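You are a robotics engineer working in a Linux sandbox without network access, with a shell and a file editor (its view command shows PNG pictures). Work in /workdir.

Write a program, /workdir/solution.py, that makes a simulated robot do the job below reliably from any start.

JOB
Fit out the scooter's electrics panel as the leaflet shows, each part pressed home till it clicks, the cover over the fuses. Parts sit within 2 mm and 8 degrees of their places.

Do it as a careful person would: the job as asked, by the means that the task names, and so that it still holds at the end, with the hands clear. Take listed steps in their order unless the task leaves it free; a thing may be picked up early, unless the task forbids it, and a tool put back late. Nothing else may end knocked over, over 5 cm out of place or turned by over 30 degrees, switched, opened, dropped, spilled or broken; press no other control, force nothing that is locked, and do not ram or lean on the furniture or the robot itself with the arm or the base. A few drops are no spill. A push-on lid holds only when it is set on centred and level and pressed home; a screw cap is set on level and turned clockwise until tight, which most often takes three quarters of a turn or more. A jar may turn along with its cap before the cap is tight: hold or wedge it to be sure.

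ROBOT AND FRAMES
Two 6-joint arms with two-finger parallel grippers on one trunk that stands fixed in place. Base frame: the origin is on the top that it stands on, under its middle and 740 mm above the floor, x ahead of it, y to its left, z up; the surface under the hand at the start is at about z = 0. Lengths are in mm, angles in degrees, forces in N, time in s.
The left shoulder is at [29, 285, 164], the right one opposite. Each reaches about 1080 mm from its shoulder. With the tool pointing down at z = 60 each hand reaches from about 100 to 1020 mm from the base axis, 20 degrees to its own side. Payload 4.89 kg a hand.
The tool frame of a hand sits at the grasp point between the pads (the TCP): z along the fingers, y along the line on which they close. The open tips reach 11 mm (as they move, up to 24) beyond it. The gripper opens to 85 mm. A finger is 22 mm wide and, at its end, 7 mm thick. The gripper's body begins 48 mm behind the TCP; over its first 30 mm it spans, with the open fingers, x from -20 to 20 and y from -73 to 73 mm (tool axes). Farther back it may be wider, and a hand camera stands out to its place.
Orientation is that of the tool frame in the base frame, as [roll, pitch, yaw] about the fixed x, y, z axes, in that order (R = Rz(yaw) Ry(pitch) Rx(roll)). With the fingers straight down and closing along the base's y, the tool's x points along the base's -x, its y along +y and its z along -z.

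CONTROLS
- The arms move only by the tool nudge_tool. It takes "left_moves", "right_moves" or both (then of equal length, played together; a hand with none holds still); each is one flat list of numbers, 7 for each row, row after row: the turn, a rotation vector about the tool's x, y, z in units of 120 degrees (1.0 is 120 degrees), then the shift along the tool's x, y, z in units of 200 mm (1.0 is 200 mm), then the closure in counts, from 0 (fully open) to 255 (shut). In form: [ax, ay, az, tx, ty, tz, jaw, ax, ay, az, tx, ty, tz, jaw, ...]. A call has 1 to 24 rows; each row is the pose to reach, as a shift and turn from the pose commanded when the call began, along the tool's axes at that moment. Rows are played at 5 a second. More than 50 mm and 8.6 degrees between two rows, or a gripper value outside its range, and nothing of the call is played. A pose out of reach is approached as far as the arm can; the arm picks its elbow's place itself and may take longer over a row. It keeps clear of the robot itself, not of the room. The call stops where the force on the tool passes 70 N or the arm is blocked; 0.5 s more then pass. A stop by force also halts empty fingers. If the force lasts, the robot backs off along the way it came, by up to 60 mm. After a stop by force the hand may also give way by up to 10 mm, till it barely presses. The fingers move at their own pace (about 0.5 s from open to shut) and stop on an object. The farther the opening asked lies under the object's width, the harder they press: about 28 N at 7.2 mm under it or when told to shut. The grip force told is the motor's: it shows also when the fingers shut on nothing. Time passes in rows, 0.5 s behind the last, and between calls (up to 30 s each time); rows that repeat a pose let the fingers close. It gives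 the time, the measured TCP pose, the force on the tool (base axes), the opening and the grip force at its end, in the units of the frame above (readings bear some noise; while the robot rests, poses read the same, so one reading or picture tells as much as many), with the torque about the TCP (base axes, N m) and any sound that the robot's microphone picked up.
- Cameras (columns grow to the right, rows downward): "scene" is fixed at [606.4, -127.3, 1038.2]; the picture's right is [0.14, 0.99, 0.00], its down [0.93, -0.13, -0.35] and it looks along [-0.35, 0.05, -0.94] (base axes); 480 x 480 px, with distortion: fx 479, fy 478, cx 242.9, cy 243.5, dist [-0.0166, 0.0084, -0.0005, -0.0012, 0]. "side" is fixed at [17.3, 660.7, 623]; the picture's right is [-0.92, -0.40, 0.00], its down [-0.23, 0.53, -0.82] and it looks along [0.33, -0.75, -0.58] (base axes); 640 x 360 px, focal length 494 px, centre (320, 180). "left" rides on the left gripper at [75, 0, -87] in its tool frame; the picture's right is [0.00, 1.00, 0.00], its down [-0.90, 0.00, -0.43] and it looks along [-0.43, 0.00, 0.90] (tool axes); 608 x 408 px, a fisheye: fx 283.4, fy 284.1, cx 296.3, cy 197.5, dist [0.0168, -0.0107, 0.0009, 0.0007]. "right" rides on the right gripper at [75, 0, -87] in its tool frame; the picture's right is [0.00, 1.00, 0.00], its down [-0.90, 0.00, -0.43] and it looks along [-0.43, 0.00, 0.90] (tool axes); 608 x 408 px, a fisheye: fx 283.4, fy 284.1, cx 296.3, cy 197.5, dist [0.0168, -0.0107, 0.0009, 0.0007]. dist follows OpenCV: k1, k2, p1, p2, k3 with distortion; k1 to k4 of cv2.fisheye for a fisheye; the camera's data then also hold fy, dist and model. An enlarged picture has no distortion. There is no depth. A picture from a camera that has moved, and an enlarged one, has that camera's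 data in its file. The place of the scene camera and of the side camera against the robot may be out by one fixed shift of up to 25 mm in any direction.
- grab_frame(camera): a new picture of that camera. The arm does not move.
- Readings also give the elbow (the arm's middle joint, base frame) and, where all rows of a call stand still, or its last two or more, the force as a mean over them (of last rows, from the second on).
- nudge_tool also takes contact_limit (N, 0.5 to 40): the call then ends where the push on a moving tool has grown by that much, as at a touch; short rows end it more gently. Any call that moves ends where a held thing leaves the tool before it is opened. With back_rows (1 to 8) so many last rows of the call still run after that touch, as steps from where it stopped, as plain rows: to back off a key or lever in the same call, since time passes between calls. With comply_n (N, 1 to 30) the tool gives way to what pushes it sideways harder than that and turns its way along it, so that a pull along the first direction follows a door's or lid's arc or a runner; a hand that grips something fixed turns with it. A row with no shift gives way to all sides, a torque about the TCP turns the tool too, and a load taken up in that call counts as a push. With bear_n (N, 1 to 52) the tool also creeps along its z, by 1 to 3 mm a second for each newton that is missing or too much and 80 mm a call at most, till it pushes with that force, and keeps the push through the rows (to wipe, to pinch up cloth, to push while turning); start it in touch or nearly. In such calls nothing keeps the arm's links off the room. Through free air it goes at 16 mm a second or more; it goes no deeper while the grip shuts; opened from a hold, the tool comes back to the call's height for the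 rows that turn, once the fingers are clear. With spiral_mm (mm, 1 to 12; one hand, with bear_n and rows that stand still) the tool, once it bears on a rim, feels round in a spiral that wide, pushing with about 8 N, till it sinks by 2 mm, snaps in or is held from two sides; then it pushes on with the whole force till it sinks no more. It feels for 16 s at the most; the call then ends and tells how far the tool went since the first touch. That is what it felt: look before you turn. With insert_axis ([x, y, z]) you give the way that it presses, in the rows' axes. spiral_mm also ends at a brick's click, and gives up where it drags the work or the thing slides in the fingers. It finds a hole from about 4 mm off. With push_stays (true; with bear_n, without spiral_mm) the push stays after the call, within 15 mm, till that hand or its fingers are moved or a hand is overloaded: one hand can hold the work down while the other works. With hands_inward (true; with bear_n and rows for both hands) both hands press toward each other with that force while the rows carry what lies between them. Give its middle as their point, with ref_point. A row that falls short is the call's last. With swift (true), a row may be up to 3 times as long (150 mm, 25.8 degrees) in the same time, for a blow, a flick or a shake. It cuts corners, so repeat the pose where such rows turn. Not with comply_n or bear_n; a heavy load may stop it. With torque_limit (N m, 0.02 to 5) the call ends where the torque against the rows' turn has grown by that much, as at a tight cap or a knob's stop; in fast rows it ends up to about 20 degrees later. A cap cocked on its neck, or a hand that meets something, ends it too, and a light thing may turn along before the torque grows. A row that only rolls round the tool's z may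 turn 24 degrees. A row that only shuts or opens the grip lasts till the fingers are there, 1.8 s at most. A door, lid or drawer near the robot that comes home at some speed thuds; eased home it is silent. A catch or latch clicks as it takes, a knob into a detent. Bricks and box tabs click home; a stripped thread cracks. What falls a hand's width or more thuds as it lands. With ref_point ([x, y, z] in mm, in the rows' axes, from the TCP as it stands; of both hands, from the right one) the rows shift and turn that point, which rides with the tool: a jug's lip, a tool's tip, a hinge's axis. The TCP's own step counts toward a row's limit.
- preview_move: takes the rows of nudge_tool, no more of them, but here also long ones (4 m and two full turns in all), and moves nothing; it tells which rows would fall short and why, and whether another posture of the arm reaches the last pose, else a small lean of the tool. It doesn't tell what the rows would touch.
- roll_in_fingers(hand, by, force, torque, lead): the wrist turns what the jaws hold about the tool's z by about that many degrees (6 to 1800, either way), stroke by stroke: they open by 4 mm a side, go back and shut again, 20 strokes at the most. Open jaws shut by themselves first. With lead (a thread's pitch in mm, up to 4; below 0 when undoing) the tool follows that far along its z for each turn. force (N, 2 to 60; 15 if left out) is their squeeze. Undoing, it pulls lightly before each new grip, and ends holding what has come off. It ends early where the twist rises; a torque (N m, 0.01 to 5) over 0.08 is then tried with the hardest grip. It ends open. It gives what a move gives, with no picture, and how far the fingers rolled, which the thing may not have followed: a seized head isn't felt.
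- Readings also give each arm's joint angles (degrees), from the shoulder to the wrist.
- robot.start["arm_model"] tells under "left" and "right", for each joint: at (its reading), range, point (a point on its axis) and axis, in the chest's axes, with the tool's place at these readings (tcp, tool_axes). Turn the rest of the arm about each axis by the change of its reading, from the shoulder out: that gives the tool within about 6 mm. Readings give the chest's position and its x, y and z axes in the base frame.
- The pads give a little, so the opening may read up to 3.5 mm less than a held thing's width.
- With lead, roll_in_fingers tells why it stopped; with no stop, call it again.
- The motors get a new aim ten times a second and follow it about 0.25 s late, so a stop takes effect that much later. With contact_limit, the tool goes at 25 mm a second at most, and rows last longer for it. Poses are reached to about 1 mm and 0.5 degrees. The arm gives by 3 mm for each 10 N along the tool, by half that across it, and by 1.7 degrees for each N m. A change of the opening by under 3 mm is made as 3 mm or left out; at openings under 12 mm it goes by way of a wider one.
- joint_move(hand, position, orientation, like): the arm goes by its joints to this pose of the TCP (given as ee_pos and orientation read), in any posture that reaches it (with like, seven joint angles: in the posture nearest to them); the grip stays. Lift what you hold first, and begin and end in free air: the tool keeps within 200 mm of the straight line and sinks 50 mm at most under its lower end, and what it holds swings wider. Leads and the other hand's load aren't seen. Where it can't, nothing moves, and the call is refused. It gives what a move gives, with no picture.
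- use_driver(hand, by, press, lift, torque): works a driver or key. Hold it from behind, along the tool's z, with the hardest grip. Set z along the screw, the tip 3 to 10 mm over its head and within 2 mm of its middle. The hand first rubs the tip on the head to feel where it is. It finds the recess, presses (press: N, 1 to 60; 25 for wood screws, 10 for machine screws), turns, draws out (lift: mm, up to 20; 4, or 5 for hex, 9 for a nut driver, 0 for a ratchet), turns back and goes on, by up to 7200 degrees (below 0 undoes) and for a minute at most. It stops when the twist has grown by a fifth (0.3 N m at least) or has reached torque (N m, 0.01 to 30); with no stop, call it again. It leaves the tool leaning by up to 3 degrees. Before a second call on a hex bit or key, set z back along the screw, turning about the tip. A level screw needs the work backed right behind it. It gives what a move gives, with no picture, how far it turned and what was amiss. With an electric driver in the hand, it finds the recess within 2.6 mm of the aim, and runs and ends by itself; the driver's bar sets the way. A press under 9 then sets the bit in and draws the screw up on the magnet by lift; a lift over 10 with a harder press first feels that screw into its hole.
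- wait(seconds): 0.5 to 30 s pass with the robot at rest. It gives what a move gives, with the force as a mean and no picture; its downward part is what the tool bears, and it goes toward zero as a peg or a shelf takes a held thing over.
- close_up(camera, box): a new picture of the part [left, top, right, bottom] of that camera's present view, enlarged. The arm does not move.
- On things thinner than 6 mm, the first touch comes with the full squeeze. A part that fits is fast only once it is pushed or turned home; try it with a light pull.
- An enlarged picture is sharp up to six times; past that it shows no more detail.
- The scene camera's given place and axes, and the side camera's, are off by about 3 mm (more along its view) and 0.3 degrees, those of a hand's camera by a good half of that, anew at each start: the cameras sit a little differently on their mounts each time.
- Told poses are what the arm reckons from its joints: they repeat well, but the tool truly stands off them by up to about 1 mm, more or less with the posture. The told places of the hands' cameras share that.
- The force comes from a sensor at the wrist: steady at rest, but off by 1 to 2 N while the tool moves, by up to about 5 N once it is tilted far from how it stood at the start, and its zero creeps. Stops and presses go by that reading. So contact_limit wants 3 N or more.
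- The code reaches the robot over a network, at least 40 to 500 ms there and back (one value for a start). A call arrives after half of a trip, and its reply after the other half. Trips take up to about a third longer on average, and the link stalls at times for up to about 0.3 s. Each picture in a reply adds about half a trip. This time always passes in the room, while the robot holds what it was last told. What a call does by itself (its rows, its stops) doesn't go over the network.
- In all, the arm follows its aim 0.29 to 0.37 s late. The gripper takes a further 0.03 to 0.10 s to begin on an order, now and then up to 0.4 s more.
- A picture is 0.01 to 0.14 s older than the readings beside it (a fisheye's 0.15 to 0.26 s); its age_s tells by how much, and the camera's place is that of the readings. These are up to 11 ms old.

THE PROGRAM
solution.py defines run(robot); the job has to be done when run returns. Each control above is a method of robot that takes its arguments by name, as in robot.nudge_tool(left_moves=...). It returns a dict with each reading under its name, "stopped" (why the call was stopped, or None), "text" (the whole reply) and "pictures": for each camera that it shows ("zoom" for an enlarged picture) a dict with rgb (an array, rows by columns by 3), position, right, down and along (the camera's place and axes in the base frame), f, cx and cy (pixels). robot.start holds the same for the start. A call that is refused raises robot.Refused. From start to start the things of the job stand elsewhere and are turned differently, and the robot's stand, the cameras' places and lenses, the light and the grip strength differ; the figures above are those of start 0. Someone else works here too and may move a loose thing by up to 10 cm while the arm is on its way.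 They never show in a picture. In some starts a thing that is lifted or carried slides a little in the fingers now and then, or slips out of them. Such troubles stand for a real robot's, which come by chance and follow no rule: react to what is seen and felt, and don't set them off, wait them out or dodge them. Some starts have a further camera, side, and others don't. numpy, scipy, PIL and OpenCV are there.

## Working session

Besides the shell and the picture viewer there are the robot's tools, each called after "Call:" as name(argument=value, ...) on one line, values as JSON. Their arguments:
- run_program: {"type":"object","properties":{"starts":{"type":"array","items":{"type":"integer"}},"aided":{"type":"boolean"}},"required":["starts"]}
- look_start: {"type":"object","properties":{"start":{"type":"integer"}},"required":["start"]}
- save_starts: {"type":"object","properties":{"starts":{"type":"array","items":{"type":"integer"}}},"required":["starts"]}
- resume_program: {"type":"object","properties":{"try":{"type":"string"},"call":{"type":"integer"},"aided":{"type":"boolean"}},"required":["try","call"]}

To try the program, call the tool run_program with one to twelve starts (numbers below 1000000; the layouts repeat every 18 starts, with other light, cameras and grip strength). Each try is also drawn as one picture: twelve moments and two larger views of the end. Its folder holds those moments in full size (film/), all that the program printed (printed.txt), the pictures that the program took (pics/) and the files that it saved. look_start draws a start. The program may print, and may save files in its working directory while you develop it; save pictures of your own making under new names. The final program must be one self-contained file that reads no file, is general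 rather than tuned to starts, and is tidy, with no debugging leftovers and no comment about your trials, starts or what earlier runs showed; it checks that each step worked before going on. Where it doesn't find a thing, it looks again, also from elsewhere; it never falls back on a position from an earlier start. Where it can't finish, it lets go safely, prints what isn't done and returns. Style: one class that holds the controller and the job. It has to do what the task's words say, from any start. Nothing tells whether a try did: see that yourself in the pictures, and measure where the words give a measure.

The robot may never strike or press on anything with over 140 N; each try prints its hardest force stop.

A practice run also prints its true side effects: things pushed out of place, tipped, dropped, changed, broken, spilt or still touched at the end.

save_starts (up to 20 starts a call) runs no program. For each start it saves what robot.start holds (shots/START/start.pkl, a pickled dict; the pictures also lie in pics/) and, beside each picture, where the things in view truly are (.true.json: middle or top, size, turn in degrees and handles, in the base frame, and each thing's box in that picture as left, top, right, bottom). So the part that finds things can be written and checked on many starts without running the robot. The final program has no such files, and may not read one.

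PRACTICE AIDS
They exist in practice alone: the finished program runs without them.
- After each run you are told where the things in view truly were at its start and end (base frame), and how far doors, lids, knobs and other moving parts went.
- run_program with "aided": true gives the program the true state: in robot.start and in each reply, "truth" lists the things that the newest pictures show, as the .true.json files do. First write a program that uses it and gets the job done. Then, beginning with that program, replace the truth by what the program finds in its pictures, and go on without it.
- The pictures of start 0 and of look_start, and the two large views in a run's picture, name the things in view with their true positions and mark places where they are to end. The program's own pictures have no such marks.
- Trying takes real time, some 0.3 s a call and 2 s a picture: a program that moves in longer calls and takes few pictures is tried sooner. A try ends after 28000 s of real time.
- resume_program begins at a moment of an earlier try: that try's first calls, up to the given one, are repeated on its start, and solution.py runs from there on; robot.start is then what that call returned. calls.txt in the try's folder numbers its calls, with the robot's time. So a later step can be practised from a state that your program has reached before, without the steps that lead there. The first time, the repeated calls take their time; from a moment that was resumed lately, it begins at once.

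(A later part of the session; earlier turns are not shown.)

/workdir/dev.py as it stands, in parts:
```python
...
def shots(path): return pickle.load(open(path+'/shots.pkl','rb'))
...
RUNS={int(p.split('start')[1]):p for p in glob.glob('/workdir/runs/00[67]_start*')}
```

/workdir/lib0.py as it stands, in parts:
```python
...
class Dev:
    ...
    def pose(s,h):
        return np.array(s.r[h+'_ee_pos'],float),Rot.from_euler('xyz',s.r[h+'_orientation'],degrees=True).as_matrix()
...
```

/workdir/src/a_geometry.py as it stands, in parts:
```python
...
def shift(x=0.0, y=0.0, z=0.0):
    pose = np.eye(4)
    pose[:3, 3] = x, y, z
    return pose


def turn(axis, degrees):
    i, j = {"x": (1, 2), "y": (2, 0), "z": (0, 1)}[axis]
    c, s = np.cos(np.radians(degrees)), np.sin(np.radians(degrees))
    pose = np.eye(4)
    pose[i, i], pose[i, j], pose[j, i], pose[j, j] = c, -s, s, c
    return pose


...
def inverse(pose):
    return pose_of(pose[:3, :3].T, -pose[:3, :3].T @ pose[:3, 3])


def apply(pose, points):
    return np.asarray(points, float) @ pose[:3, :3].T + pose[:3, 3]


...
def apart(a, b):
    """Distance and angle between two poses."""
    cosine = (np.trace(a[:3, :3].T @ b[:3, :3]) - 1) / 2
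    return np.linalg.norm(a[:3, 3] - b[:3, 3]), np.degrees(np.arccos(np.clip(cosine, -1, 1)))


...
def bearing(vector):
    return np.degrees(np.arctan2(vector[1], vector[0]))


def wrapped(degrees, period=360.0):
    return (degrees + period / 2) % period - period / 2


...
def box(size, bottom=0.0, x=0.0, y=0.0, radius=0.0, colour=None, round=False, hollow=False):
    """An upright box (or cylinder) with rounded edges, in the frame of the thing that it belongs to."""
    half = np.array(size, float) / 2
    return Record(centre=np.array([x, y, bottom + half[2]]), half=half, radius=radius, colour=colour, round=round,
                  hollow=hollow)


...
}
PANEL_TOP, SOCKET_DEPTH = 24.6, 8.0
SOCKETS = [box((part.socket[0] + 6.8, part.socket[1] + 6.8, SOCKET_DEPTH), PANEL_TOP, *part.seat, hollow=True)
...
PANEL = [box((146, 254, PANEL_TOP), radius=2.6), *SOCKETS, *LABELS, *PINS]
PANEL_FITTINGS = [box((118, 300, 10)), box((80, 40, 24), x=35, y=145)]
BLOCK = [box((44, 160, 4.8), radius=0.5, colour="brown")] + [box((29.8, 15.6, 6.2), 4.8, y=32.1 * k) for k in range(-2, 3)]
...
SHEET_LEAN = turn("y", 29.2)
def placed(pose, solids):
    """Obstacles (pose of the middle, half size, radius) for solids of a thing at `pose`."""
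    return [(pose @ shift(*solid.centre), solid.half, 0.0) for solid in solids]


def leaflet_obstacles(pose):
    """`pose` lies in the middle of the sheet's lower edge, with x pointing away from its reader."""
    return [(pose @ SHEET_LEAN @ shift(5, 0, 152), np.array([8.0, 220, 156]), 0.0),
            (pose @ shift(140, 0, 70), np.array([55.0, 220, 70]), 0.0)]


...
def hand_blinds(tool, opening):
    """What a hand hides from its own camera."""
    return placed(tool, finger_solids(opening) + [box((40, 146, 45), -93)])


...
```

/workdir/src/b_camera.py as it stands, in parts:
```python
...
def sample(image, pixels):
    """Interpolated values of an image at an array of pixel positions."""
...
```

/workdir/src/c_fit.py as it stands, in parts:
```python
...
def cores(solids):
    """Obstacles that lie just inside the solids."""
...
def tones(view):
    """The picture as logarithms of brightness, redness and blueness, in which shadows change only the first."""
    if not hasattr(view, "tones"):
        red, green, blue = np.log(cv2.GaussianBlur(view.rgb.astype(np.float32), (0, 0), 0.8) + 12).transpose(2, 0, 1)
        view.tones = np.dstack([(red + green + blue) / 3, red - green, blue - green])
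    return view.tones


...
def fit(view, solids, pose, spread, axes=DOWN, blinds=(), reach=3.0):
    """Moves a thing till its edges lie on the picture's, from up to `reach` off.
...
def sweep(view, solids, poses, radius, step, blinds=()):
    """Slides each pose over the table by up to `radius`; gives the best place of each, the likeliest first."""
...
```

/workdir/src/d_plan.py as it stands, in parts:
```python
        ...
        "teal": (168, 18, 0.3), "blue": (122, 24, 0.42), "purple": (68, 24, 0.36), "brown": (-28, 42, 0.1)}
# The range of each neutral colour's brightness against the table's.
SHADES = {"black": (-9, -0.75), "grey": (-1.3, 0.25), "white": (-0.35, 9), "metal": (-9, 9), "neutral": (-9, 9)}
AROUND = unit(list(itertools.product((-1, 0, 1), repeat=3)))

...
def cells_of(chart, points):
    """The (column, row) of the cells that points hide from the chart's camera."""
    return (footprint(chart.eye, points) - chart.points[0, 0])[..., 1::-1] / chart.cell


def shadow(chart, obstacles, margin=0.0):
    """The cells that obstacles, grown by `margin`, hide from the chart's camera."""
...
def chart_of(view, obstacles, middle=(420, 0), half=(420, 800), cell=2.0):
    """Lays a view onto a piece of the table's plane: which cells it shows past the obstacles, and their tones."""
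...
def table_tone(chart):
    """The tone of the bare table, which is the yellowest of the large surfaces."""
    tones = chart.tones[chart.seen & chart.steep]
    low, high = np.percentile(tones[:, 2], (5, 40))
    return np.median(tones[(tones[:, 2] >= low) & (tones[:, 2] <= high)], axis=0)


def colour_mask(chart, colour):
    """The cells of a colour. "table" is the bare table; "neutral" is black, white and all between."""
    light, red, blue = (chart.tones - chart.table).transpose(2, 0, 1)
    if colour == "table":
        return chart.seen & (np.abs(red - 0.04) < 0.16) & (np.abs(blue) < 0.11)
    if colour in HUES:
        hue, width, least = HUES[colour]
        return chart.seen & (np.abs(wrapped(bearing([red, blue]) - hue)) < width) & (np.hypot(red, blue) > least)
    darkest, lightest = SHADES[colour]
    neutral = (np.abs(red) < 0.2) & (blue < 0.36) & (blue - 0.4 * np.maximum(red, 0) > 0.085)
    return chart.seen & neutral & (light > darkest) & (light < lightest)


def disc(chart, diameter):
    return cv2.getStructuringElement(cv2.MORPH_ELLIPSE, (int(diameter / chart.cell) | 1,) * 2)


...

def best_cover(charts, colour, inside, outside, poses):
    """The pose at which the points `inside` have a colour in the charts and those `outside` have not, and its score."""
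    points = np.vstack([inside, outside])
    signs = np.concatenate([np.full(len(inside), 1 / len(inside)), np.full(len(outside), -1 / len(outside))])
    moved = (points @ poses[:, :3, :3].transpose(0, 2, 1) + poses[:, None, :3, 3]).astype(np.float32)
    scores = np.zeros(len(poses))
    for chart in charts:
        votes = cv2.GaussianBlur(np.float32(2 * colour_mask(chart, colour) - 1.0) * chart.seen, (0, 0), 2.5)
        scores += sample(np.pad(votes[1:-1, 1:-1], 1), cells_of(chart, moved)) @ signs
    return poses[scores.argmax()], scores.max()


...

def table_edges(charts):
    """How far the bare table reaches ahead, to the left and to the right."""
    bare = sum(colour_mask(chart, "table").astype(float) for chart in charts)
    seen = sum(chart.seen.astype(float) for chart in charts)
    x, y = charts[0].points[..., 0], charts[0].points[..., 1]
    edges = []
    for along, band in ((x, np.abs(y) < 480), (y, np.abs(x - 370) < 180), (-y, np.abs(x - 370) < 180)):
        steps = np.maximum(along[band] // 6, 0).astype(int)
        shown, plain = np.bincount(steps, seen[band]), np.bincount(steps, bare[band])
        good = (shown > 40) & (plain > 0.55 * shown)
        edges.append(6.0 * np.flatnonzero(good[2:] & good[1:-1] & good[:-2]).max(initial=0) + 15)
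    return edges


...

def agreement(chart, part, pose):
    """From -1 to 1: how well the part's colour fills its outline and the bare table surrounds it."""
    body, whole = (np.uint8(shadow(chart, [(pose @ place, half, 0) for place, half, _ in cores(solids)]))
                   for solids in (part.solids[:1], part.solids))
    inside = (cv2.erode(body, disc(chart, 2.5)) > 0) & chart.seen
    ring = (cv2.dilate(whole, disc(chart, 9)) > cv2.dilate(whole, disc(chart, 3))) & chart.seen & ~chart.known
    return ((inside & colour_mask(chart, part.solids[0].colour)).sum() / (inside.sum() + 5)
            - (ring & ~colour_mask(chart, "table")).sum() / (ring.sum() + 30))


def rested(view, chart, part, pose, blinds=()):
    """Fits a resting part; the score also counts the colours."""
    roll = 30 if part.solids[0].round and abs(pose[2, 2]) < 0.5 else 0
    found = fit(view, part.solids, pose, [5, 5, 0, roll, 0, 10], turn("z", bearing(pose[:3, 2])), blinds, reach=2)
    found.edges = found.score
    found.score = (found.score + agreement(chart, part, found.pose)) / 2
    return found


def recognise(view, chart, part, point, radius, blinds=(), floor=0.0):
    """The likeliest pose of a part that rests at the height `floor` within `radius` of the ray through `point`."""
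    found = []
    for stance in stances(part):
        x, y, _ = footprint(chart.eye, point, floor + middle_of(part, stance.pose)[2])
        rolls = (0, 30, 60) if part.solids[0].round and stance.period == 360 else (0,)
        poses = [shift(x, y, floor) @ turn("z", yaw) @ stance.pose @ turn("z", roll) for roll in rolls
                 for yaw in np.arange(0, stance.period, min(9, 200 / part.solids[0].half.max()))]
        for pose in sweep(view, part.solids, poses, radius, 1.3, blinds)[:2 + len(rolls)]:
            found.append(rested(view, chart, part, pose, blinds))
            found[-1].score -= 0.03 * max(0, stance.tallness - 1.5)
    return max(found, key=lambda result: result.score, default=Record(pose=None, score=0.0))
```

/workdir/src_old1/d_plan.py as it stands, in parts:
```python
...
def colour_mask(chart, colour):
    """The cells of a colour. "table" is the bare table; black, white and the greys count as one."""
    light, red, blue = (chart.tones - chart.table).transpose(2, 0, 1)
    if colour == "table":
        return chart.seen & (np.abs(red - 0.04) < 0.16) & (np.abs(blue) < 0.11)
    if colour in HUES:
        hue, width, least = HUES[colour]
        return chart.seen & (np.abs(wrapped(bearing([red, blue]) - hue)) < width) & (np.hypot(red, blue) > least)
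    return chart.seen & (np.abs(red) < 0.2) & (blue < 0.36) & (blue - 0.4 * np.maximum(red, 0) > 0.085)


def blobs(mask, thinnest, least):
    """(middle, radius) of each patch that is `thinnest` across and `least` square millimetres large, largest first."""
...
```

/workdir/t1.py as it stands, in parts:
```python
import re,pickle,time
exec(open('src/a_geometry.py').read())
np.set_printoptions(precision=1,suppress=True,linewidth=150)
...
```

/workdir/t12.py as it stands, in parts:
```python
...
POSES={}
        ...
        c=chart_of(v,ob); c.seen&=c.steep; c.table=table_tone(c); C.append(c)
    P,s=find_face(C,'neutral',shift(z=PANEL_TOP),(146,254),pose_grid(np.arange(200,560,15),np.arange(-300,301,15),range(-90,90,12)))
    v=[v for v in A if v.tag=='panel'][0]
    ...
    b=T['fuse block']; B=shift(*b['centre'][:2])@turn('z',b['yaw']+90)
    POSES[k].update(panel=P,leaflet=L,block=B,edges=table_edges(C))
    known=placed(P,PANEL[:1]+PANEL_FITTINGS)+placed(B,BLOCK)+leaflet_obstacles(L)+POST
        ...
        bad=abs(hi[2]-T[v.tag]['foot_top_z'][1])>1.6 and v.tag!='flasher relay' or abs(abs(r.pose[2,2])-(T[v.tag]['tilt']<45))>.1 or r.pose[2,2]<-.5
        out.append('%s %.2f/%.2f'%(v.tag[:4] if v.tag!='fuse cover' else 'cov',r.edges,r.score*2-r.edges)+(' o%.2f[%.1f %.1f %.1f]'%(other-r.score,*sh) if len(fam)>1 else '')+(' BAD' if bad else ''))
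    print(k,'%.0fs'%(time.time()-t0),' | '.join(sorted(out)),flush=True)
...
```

View /workdir/v/a.png

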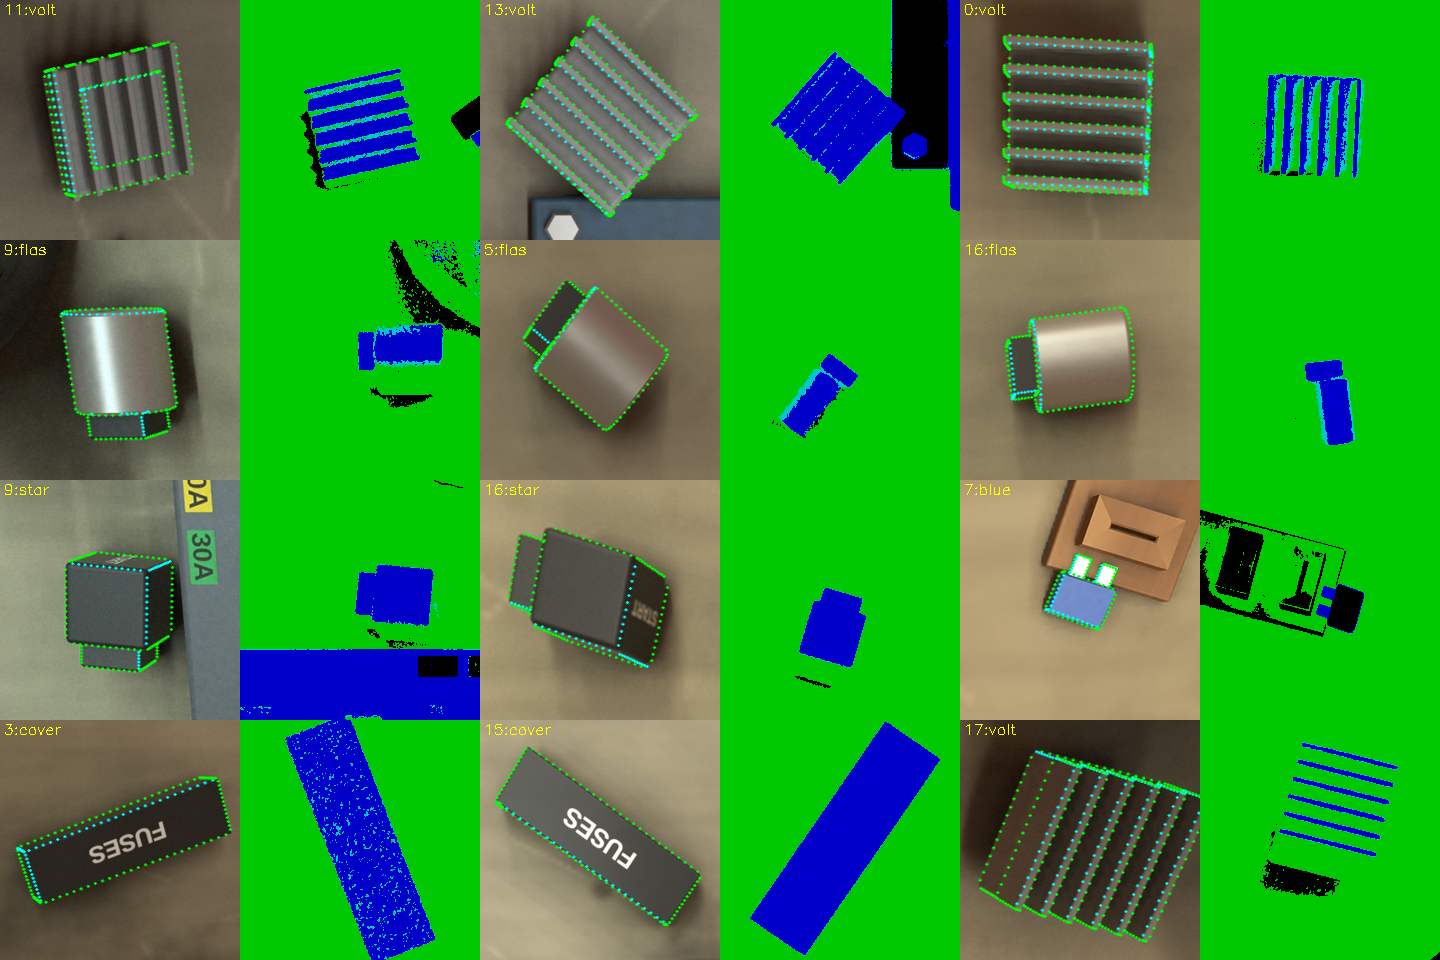

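```bash
cd /workdir; python - <<'E'
p='src/d_plan.py'; s=open(p).read()
s=s.replace('''SHADES = {"black": (-9, -0.75), "grey": (-1.3, 0.25), "white": (-0.35, 9), "metal": (-9, 9), "neutral": (-9, 9)}''',
'''SHADES = {"black": (-9, -0.08), "white": (-0.3, 9), "metal": (-0.5, 9), "grey": (-9, 9), "neutral": (-9, 9)}
MIRRORING = {"metal": 0.55, "grey": 0.65}''')
old=s[s.index('def agreement('):s.index('def rested(')]
new='''def agreement(chart, part, pose):
    """Up to 1: how well the part's colour fills its outline and the bare table surrounds it."""
    body, whole = (np.uint8(shadow(chart, [(pose @ place, half, 0) for place, half, _ in cores(solids)]))
                   for solids in (part.solids[:1], part.solids))
    inside = (cv2.erode(body, disc(chart, 2.5)) > 0) & chart.seen
    ring = (cv2.dilate(whole, disc(chart, 9)) > cv2.dilate(whole, disc(chart, 3))) & chart.seen & ~chart.known
    colour = part.solids[0].colour
    filled = (inside & colour_mask(chart, colour)).sum() / (inside.sum() + 5) / MIRRORING.get(colour, 1.0)
    score = min(filled, 1.0) - 1.5 * (ring & ~colour_mask(chart, "table")).sum() / (ring.sum() + 30)
    if part.kind == "cover" and inside.any():
        letters = inside & (chart.tones[..., 0] > np.percentile(chart.tones[inside, 0], 70) + 0.45)
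        facing = apply(inverse(pose), chart.eye)[2] > 2 * LETTERING.centre[2]
        place = shadow(chart, placed(pose, [LETTERING])) & facing
        score += 0.3 * ((letters & place).sum() - (letters & ~place).sum()) / (letters.sum() + 20)
    return score


'''
s=s.replace(old,new)
s=s.replace('[:2 + len(rolls)]','[:3 + len(rolls)]')
s=s.replace('''found[-1].score -= 0.03 * max(0, stance.tallness - 1.5)''','''found[-1].score -= 0.03 * max(0, stance.tallness - 1.5) + 0.04 * (pose[2, 2] < -0.5)''')
open(p,'w').write(s)
p='src/a_geometry.py'; s=open(p).read()
s=s.replace('PANEL_TOP, SOCKET_DEPTH =','LETTERING = box((18, 54, 0), 24)\nPANEL_TOP, SOCKET_DEPTH =')
open(p,'w').write(s)
E
sed -i "s/+(' o%.2f\[%.1f %.1f %.1f\]'%(other-r.score,\*sh) if len(fam)>1 else '')/+(' o%.2f'%(other-r.score) if len(fam)>1 else '')/; s/^        out.append(/        if len(fam)>1 or bad or r.score<.7: out.append(/" t12.py
cat > t14.py <<'E'
from dev import *
for k in range(18):
    A=shots(RUNS[k]); T=A[-1].truth; b=T['fuse block']; B=shift(*b['centre'][:2])@turn('z',b['yaw']+90); o=''
    for v in A:
        if v.tag!='survey': continue
        v.blinds=hand_blinds(v.tool,v.opening); c=chart_of(v,[]); c.seen&=c.steep; c.table=table_tone(c)
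        m=shadow(c,placed(B,[box((40,156,4.8))]))&c.seen
        if m.sum()>1200:
            d=(c.tones-c.table)[m]; o+=' hue %s str %s'%(np.percentile(bearing([d[:,1],d[:,2]]),(10,50,90)).round(),np.percentile(np.hypot(d[:,1],d[:,2]),(10,50,90)))
    print(k,b['centre'][:2],b['yaw'],o[:110],[(n,t['tilt'],t['foot_top_z']) for n,t in T.items() if t['tilt'] not in (0,90)])
E
export OMP_NUM_THREADS=1; (python t12.py 0 1 2 3 4 5 6 7 8 > o1.txt 2>&1 &  python t12.py 9 10 11 12 13 14 15 16 17 > o2.txt 2>&1; wait); cat o1.txt o2.txt | sed 's/0\././g'; python t14.py | sed 's/0\././g'
```

```text
0 12s cov .70/1.08 o-.54 | diod .88/.97 o-.33 | flas .54/1.00 o-.19 | star .59/.77 o-.11 | volt .68/.51 o-.10
1 12s cov .72/1.09 o-.46 | diod .82/.98 o-.24 | flas .63/.98 o-.15 | star .62/.90 o-.15 | volt .70/.97 o-.46
2 12s cov .89/1.14 o-.52 | diod .74/.97 o-.25 | flas .61/1.00 o-.21 | star .64/.64 o-.03 | volt .56/.95 o-.20
3 12s cov .45/1.10 o-.39 | diod .73/.57 o-.21 | flas .51/.99 o-.17 | igni .47/.92 | star .60/.82 o-.03 | volt .77/1.00 o-.39
4 12s cov .53/1.12 o-.42 | diod .56/.74 o-.10 | flas .54/.93 o-.17 | igni .50/.66 | star .59/.76 o-.03 | volt .60/.93 o-.24
5 14s cov .74/1.13 o-.53 | diod .80/.91 o-.20 | flas .76/.84 o-.25 | star .61/.69 o-.00 | star .68/.66 o-.12 | volt .56/.80 o-.37
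6 12s cov .77/1.10 o-.57 | diod .78/.91 o-.33 | flas .56/1.00 o-.16 | igni .71/.52 | star .65/.87 o-.16 | volt .62/.94 o-.32
7 12s blue .74/.98 BAD | cov .79/1.09 o-.55 | diod .60/.83 o-.10 | flas .47/.90 o-.22 | star .65/.70 o-.09 | volt .71/1.00 o-.34
8 13s cov .79/.98 o-.49 | diod .82/.84 o-.28 | flas .82/.94 o-.46 | igni .74/.62 | star .59/.64 o-.09 | star .69/.56 o-.10 | volt .66/1.00 o-.34
9 12s cov .73/1.20 o-.54 | diod .77/.70 o-.19 | flas .81/.63 o-.29 | star .71/.67 o-.06 | volt .65/.88 o-.33
10 12s cov .81/1.20 o-.57 | diod .88/.73 o-.18 | flas .68/.98 o-.31 | star .67/.73 o-.08 | volt .81/1.00 o-.32
11 12s cov .65/1.12 o-.53 | diod .75/.88 o-.22 | flas .63/.80 o-.22 | star .54/.84 o.03 | volt .64/.67 o-.19
12 12s cov .96/.98 o-.56 | diod .72/.92 o-.16 | flas .55/.91 o-.14 | star .58/.65 o-.02 | volt .70/.84 o-.20
13 12s cov .84/1.04 o-.50 | diod .78/.84 o-.19 | flas .50/1.00 o-.28 | star .63/.73 o-.08 | volt .57/1.00 o-.38 BAD
14 12s cov .78/1.17 o-.57 | diod .87/.76 o-.21 | flas .57/.84 o-.11 | lamp .62/.72 | star .69/.72 o.04 | volt .79/.63 o-.37
15 12s cov .44/1.19 o-.41 | diod .70/.98 o-.26 | flas .48/1.00 o-.17 | igni .48/.78 | star .55/.70 o-.10 | volt .50/.90 o-.22 | yell .56/.71
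16 12s cov .63/1.02 o-.37 | diod .72/.84 o-.16 | flas .48/1.00 o-.15 | star .50/.70 o.07 | volt .38/1.00 o-.21
17 11s cov .74/.94 o-.42 | diod .88/.75 o-.23 | flas .70/1.00 o-.22 | igni .70/.61 | star .59/.65 o.07 | volt .75/.09 o-.04
0 [29.0, -34.0] -9.0  hue [-36. -23.   1.] str [.09 .11 .17] []
1 [29.0, -34.0] -9.0  hue [-32. -17.   8.] str [.08 .12 .17] []
2 [29.0, -14.0] -9.0  hue [-5. -44. -38.] str [.23 .31 .39] hue [-26. -12.  17.] str [.07 .1  .14] hue [-36. -22.  -4.] str  []
3 [24.0, -14.0] -9.0  hue [-48. -43. -38.] str [.2  .3  .36] hue [-27. -13.  14.] str [.07 .1  .14] hue [-34. -23.  -6.] str  []
4 [24.0, -24.0] -9.0  hue [-27.  -9.  15.] str [.08 .1  .14] hue [-44. -34. -19.] str [.15 .21 .28] []
5 [24.0, -19.0] -9.0  hue [-49. -45. -41.] str [.23 .31 .37] hue [-24. -11.  18.] str [.06 .1  .12] hue [-39. -3. -16.] str  []
6 [24.0, -24.0] -9.0  hue [-26. -11.  13.] str [.07 .09 .12] hue [-42. -35. -21.] str [.17 .22 .29] []
7 [18.0, -228.0] -105.0  hue [-44. -36. -21.] str [.14 .22 .3 ] [('blue fuse', 102, [.0, 9.0])]
8 [24.0, -29.0] -9.0  hue [-29. -13.  1.] str [.07 .09 .12] hue [-44. -38. -29.] str [.2  .26 .31] []
9 [24.0, -19.0] -9.0  hue [-49. -44. -39.] str [.23 .31 .36] hue [-31. -17.   3.] str [.06 .09 .12] hue [-4. -31. -17.] str  []
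10 [29.0, -24.0] -9.0  hue [-26. -12.  16.] str [.08 .1  .14] hue [-43. -35. -22.] str [.17 .23 .3 ] []
11 [24.0, -19.0] -9.0  hue [-47. -43. -38.] str [.2  .31 .35] hue [-25. -12.  12.] str [.08 .1  .14] hue [-41. -31. -14.] str  []
12 [29.0, -24.0] -9.0  hue [-23.  -9.  2.] str [.07 .1  .13] hue [-43. -35. -2.] str [.16 .23 .3 ] []
13 [24.0, -24.0] -9.0  hue [-24. -1.  15.] str [.07 .1  .12] hue [-42. -34. -21.] str [.16 .22 .28] [('voltage regulator', 2, [.0, 33.0])]
14 [29.0, -24.0] -9.0  hue [-23.  -9.  18.] str [.08 .1  .13] hue [-43. -35. -22.] str [.16 .22 .29] []
15 [29.0, -34.0] -9.0  hue [-31. -15.  18.] str [.05 .11 .16] []
16 [29.0, -14.0] -9.0  hue [-47. -42. -36.] str [.15 .3  .35] hue [-33. -16.   9.] str [.07 .09 .13] hue [-4. -28.  -8.] str  []
17 [29.0, -34.0] -9.0  hue [-37. -22.   4.] str [.08 .11 .16] []
```

```bash
cd /workdir; python - <<'E'
p='src/d_plan.py'; s=open(p).read()
old=s[s.index('# The range of each neutral'):s.index('AROUND =')]
new='''# Per neutral colour: the range of its brighter patches against the table, and the share of it that doesn't mirror it.
SHADES = {"black": (-9, -0.2, 0.9), "white": (0.15, 9, 0.85), "metal": (0.15, 9, 0.55), "grey": (-9, 9, 0.65)}
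'''
s=s.replace(old,new)
s=s.replace('''    light, red, blue = (chart.tones - chart.table).transpose(2, 0, 1)
    if colour == "table":''','''    _, red, blue = (chart.tones - chart.table).transpose(2, 0, 1)
    if colour == "table":''')
old=s[s.index('    darkest, lightest = SHADES'):s.index('def disc(')]
s=s.replace(old,'''    return chart.seen & (np.abs(red) < 0.2) & (blue < 0.36) & (blue - 0.4 * np.maximum(red, 0) > 0.085)


''')
s=s.replace('''"neutral" is black, white and all between''','''black, white and all between count as one''')
old=s[s.index('    colour = part.solids[0].colour\n    filled'):s.index('        facing = apply(inverse(pose), chart.eye)')]
new='''    if not inside.any():
        return 0.0
    colour, light = part.solids[0].colour, chart.tones[..., 0] - chart.table[0]
    (darkest, lightest, plain), shade = SHADES.get(colour, (-9, 9, 1)), np.percentile(light[inside], 75)
    score = (min(colour_mask(chart, colour)[inside].mean() / plain, 1.0)
             - min(max(darkest - shade, shade - lightest, 0), 0.5)
             - 1.5 * (ring & ~colour_mask(chart, "table")).sum() / (ring.sum() + 30))
    if part.kind == "cover":
        letters = inside & (light > shade + 0.45)
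'''
s=s.replace(old,new)
old=s[s.index('def best_cover('):s.index('def table_edges(')]
new='''def cover_scores(charts, colour, inside, outside, poses):
    """For each pose, how well the points `inside` have a colour in the charts and those `outside` have not."""
    points = np.vstack([inside, outside])
    signs = np.concatenate([np.full(len(inside), 1 / len(inside)), np.full(len(outside), -1 / len(outside))])
    moved = (points @ poses[:, :3, :3].transpose(0, 2, 1) + poses[:, None, :3, 3]).astype(np.float32)
    scores = np.zeros(len(poses))
    for chart in charts:
        votes = cv2.GaussianBlur(np.float32(2 * colour_mask(chart, colour) - 1.0) * chart.seen, (0, 0), 2.5)
        scores += sample(np.pad(votes[1:-1, 1:-1], 1), cells_of(chart, moved)) @ signs
    return scores


def pose_grid(xs, ys, yaws):
    return np.array([shift(x, y) @ heading for heading in [turn("z", yaw) for yaw in yaws] for x in xs for y in ys])


def faces(charts, colour, frame, size, poses):
    """Yields the likely poses of a thing with a face of one colour, of `size` and in the x-y plane of `frame`."""
    corners = np.array([(x, y, 0) for x in np.linspace(-1, 1, 5) for y in np.linspace(-1, 1, 7)
                        if max(abs(x), abs(y)) == 1])
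    half = np.array([*size, 0]) / 2
    inside, outside = apply(frame, corners * (half - 8)), apply(frame, corners * (half + 14))
    scores, steps = cover_scores(charts, colour, inside, outside, poses), np.arange(-12, 13, 3.0)
    for _ in range(6):
        pose = poses[scores.argmax()]
        near = pose @ pose_grid(steps, steps, range(-8, 9))
        yield near[cover_scores(charts, colour, inside, outside, near).argmax()]
        scores[np.linalg.norm(poses[:, :3, 3] - pose[:3, 3], axis=1) < 45] = -np.inf


def fixture(views, solids, guesses, turns=(0,)):
    """The best fit of a large thing that stands near one of the guesses."""
    found = [fit(view, solids, pose, [8, 8, 0, 0, 0, 4], reach=4) for guess in guesses for view in views
             for pose in sweep(view, solids, [guess @ turn("z", whole + fine) for whole in turns
                                              for fine in range(-6, 7, 3)], 20, 2)[:2]]
    for result in found:
        result.score *= min(1.0, result.share / 0.7)
    return max(found, key=lambda result: result.score, default=Record(pose=None, score=0.0))


'''
s=s.replace(old,new)
open(p,'w').write(s)
p='t12.py'; s=open(p).read()
old=s[s.index("    P,s=find_face"):s.index("    POSES[k].update")]
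new='''    V=[v for v in A if v.tag=='survey']; t0=time.time()
    r=fixture(V,PANEL,itertools.islice(faces(C,'grey',shift(z=PANEL_TOP),(146,254),pose_grid(np.arange(200,560,15),np.arange(-300,301,15),range(-90,90,12))),2),(0,180)); P0=r.pose; out.append('pan %.2f'%r.score)
    r=fixture([[v for v in A if v.tag=='panel'][0]],PANEL,[P0],(0,180)); P=r.pose; out.append('pan2 %.2f %s'%(r.score,np.round(apart(P,P0),1)))
    for c in C: c.seen&=~shadow(c,placed(P,PANEL[:1]+PANEL_FITTINGS),4)
    L=next(faces(C,'white',SHEET_LEAN@shift(z=100)@turn('y',90),(200,420),pose_grid(np.arange(380,760,12),np.arange(-360,361,15),range(-30,31,10))))
    for c in C: c.seen&=~shadow(c,leaflet_obstacles(L),6)
    G=list(faces(C,'brown',shift(z=5),(44,160),pose_grid(np.arange(140,600,12),np.arange(-500,501,20),range(-90,90,15)))); Rs=[fixture(V,BLOCK,[g]) for g in G]; r=max(Rs,key=lambda r:r.score); B=r.pose
    b=T['fuse block']; out.append('blk %s %s %.0f %.0fs'%(np.array([x.score for x in Rs]),(B[:2,3]-b['centre'][:2]).round(),wrapped(bearing(B[:3,0])-b['yaw']-90,180),time.time()-t0))
'''
s=s.replace(old,new).replace("if len(fam)>1 or bad or r.score<.7:","if other-r.score>-.12 or bad or r.score<.6:")
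open(p,'w').write(s)
E
export OMP_NUM_THREADS=1; (python t12.py 0 1 2 3 4 5 6 7 8 > o1.txt 2>&1 &  python t12.py 9 10 11 12 13 14 15 16 17 > o2.txt 2>&1; wait); cat o1.txt o2.txt | sed 's/0\././g'
```

```text
0 12s blk [.6  .41 .37 .41 .39 .42] [-2. -1.] 0 4s | pan .60 | pan2 .66 [4.4 .3] | volt .68/.51 o-.13
1 11s blk [.62 .45 .44 .44 .42 .43] [-3. -3.] 0 4s | pan .62 | pan2 .72 [1.6 . ]
2 12s blk [.64 .53 .5  .28 .34 .4 ] [-. -.] -1 4s | pan .62 | pan2 .67 [1.5 .3] | star .64/.73 o-.07
3 12s blk [.67 .49 .49 .22 .36 .27] [ 1. -1.] 0 4s | pan .64 | pan2 .51 [5.7 .2]
4 12s blk [.68 .47 .39 .28 .39 .46] [-1.  2.] 0 4s | igni .50/.66 | pan .62 | pan2 .56 [3.2 .1] | star .59/.85 o-.07
5 15s blk [.61 .5  .43 .25 .38 .4 ] [-2. -1.] -1 4s | pan .64 | pan2 .67 [1.1 .1] | star .61/.78 o-.12
6 13s blk [.57 .4  .41 .28 .48 .35] [-. -1.] 0 4s | pan .61 | pan2 .67 [2.9 . ]
7 13s blk [.72 .36 .4  .55 .41 .31] [ 2. -5.] 0 4s | blue .74/1.00 BAD | pan .62 | pan2 .59 [2.3 .2]
8 15s blk [.58 .42 .41 .46 .35 .44] [ 2. -1.] 0 4s | pan .65 | pan2 .66 [1.4 .2]
9 12s blk [.63 .39 .35 .21 .25 .37] [-2.  .] -1 4s | pan .64 | pan2 .70 [1.3 .2] | star .71/.76 o-.10
10 11s blk [.62 .49 .41 .41 .58 .45] [-.  1.] 0 4s | pan .62 | pan2 .69 [4.  .3]
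11 12s blk [.59 .48 .24 .36 .37 .39] [-1. -1.] 1 4s | pan .62 | pan2 .56 [4.  .1] | star .54/.94 o-.12
12 12s blk [.64 .38 .43 .43 .25 .43] [. 2.] -0 4s | flas .55/.91 o-.12 | pan .60 | pan2 .64 [5.1 .2] | star .58/.72 o-.06
13 12s blk [.59 .43 .26 .37 .41 .49] [1. 2.] 0 4s | pan .61 | pan2 .62 [2.5 . ] | volt .57/1.00 o-.44 BAD
14 13s blk [.59 .42 .39 .38 .45 .33] [-1.  2.] -0 4s | flas .57/.84 o-.11 | pan .62 | pan2 .65 [1.6 .1] | star .69/.81 o-.09
15 12s blk [.57 .34 .4  .41 .41 .42] [ 3. -1.] -0 4s | pan .56 | pan2 .61 [1.5 . ]
16 13s blk [.69 .52 .5  .41 .41 .42] [-2.  .] 0 4s | pan .60 | pan2 .43 [4.4 .1] | star .50/.78 o-.09
17 13s blk [.53 .42 .44 .45 .4  .45] [-3.  2.] 0 4s | pan .59 | pan2 .61 [1.4 .1] | star .59/.66 o-.06 | volt .75/.10 o-.22
```

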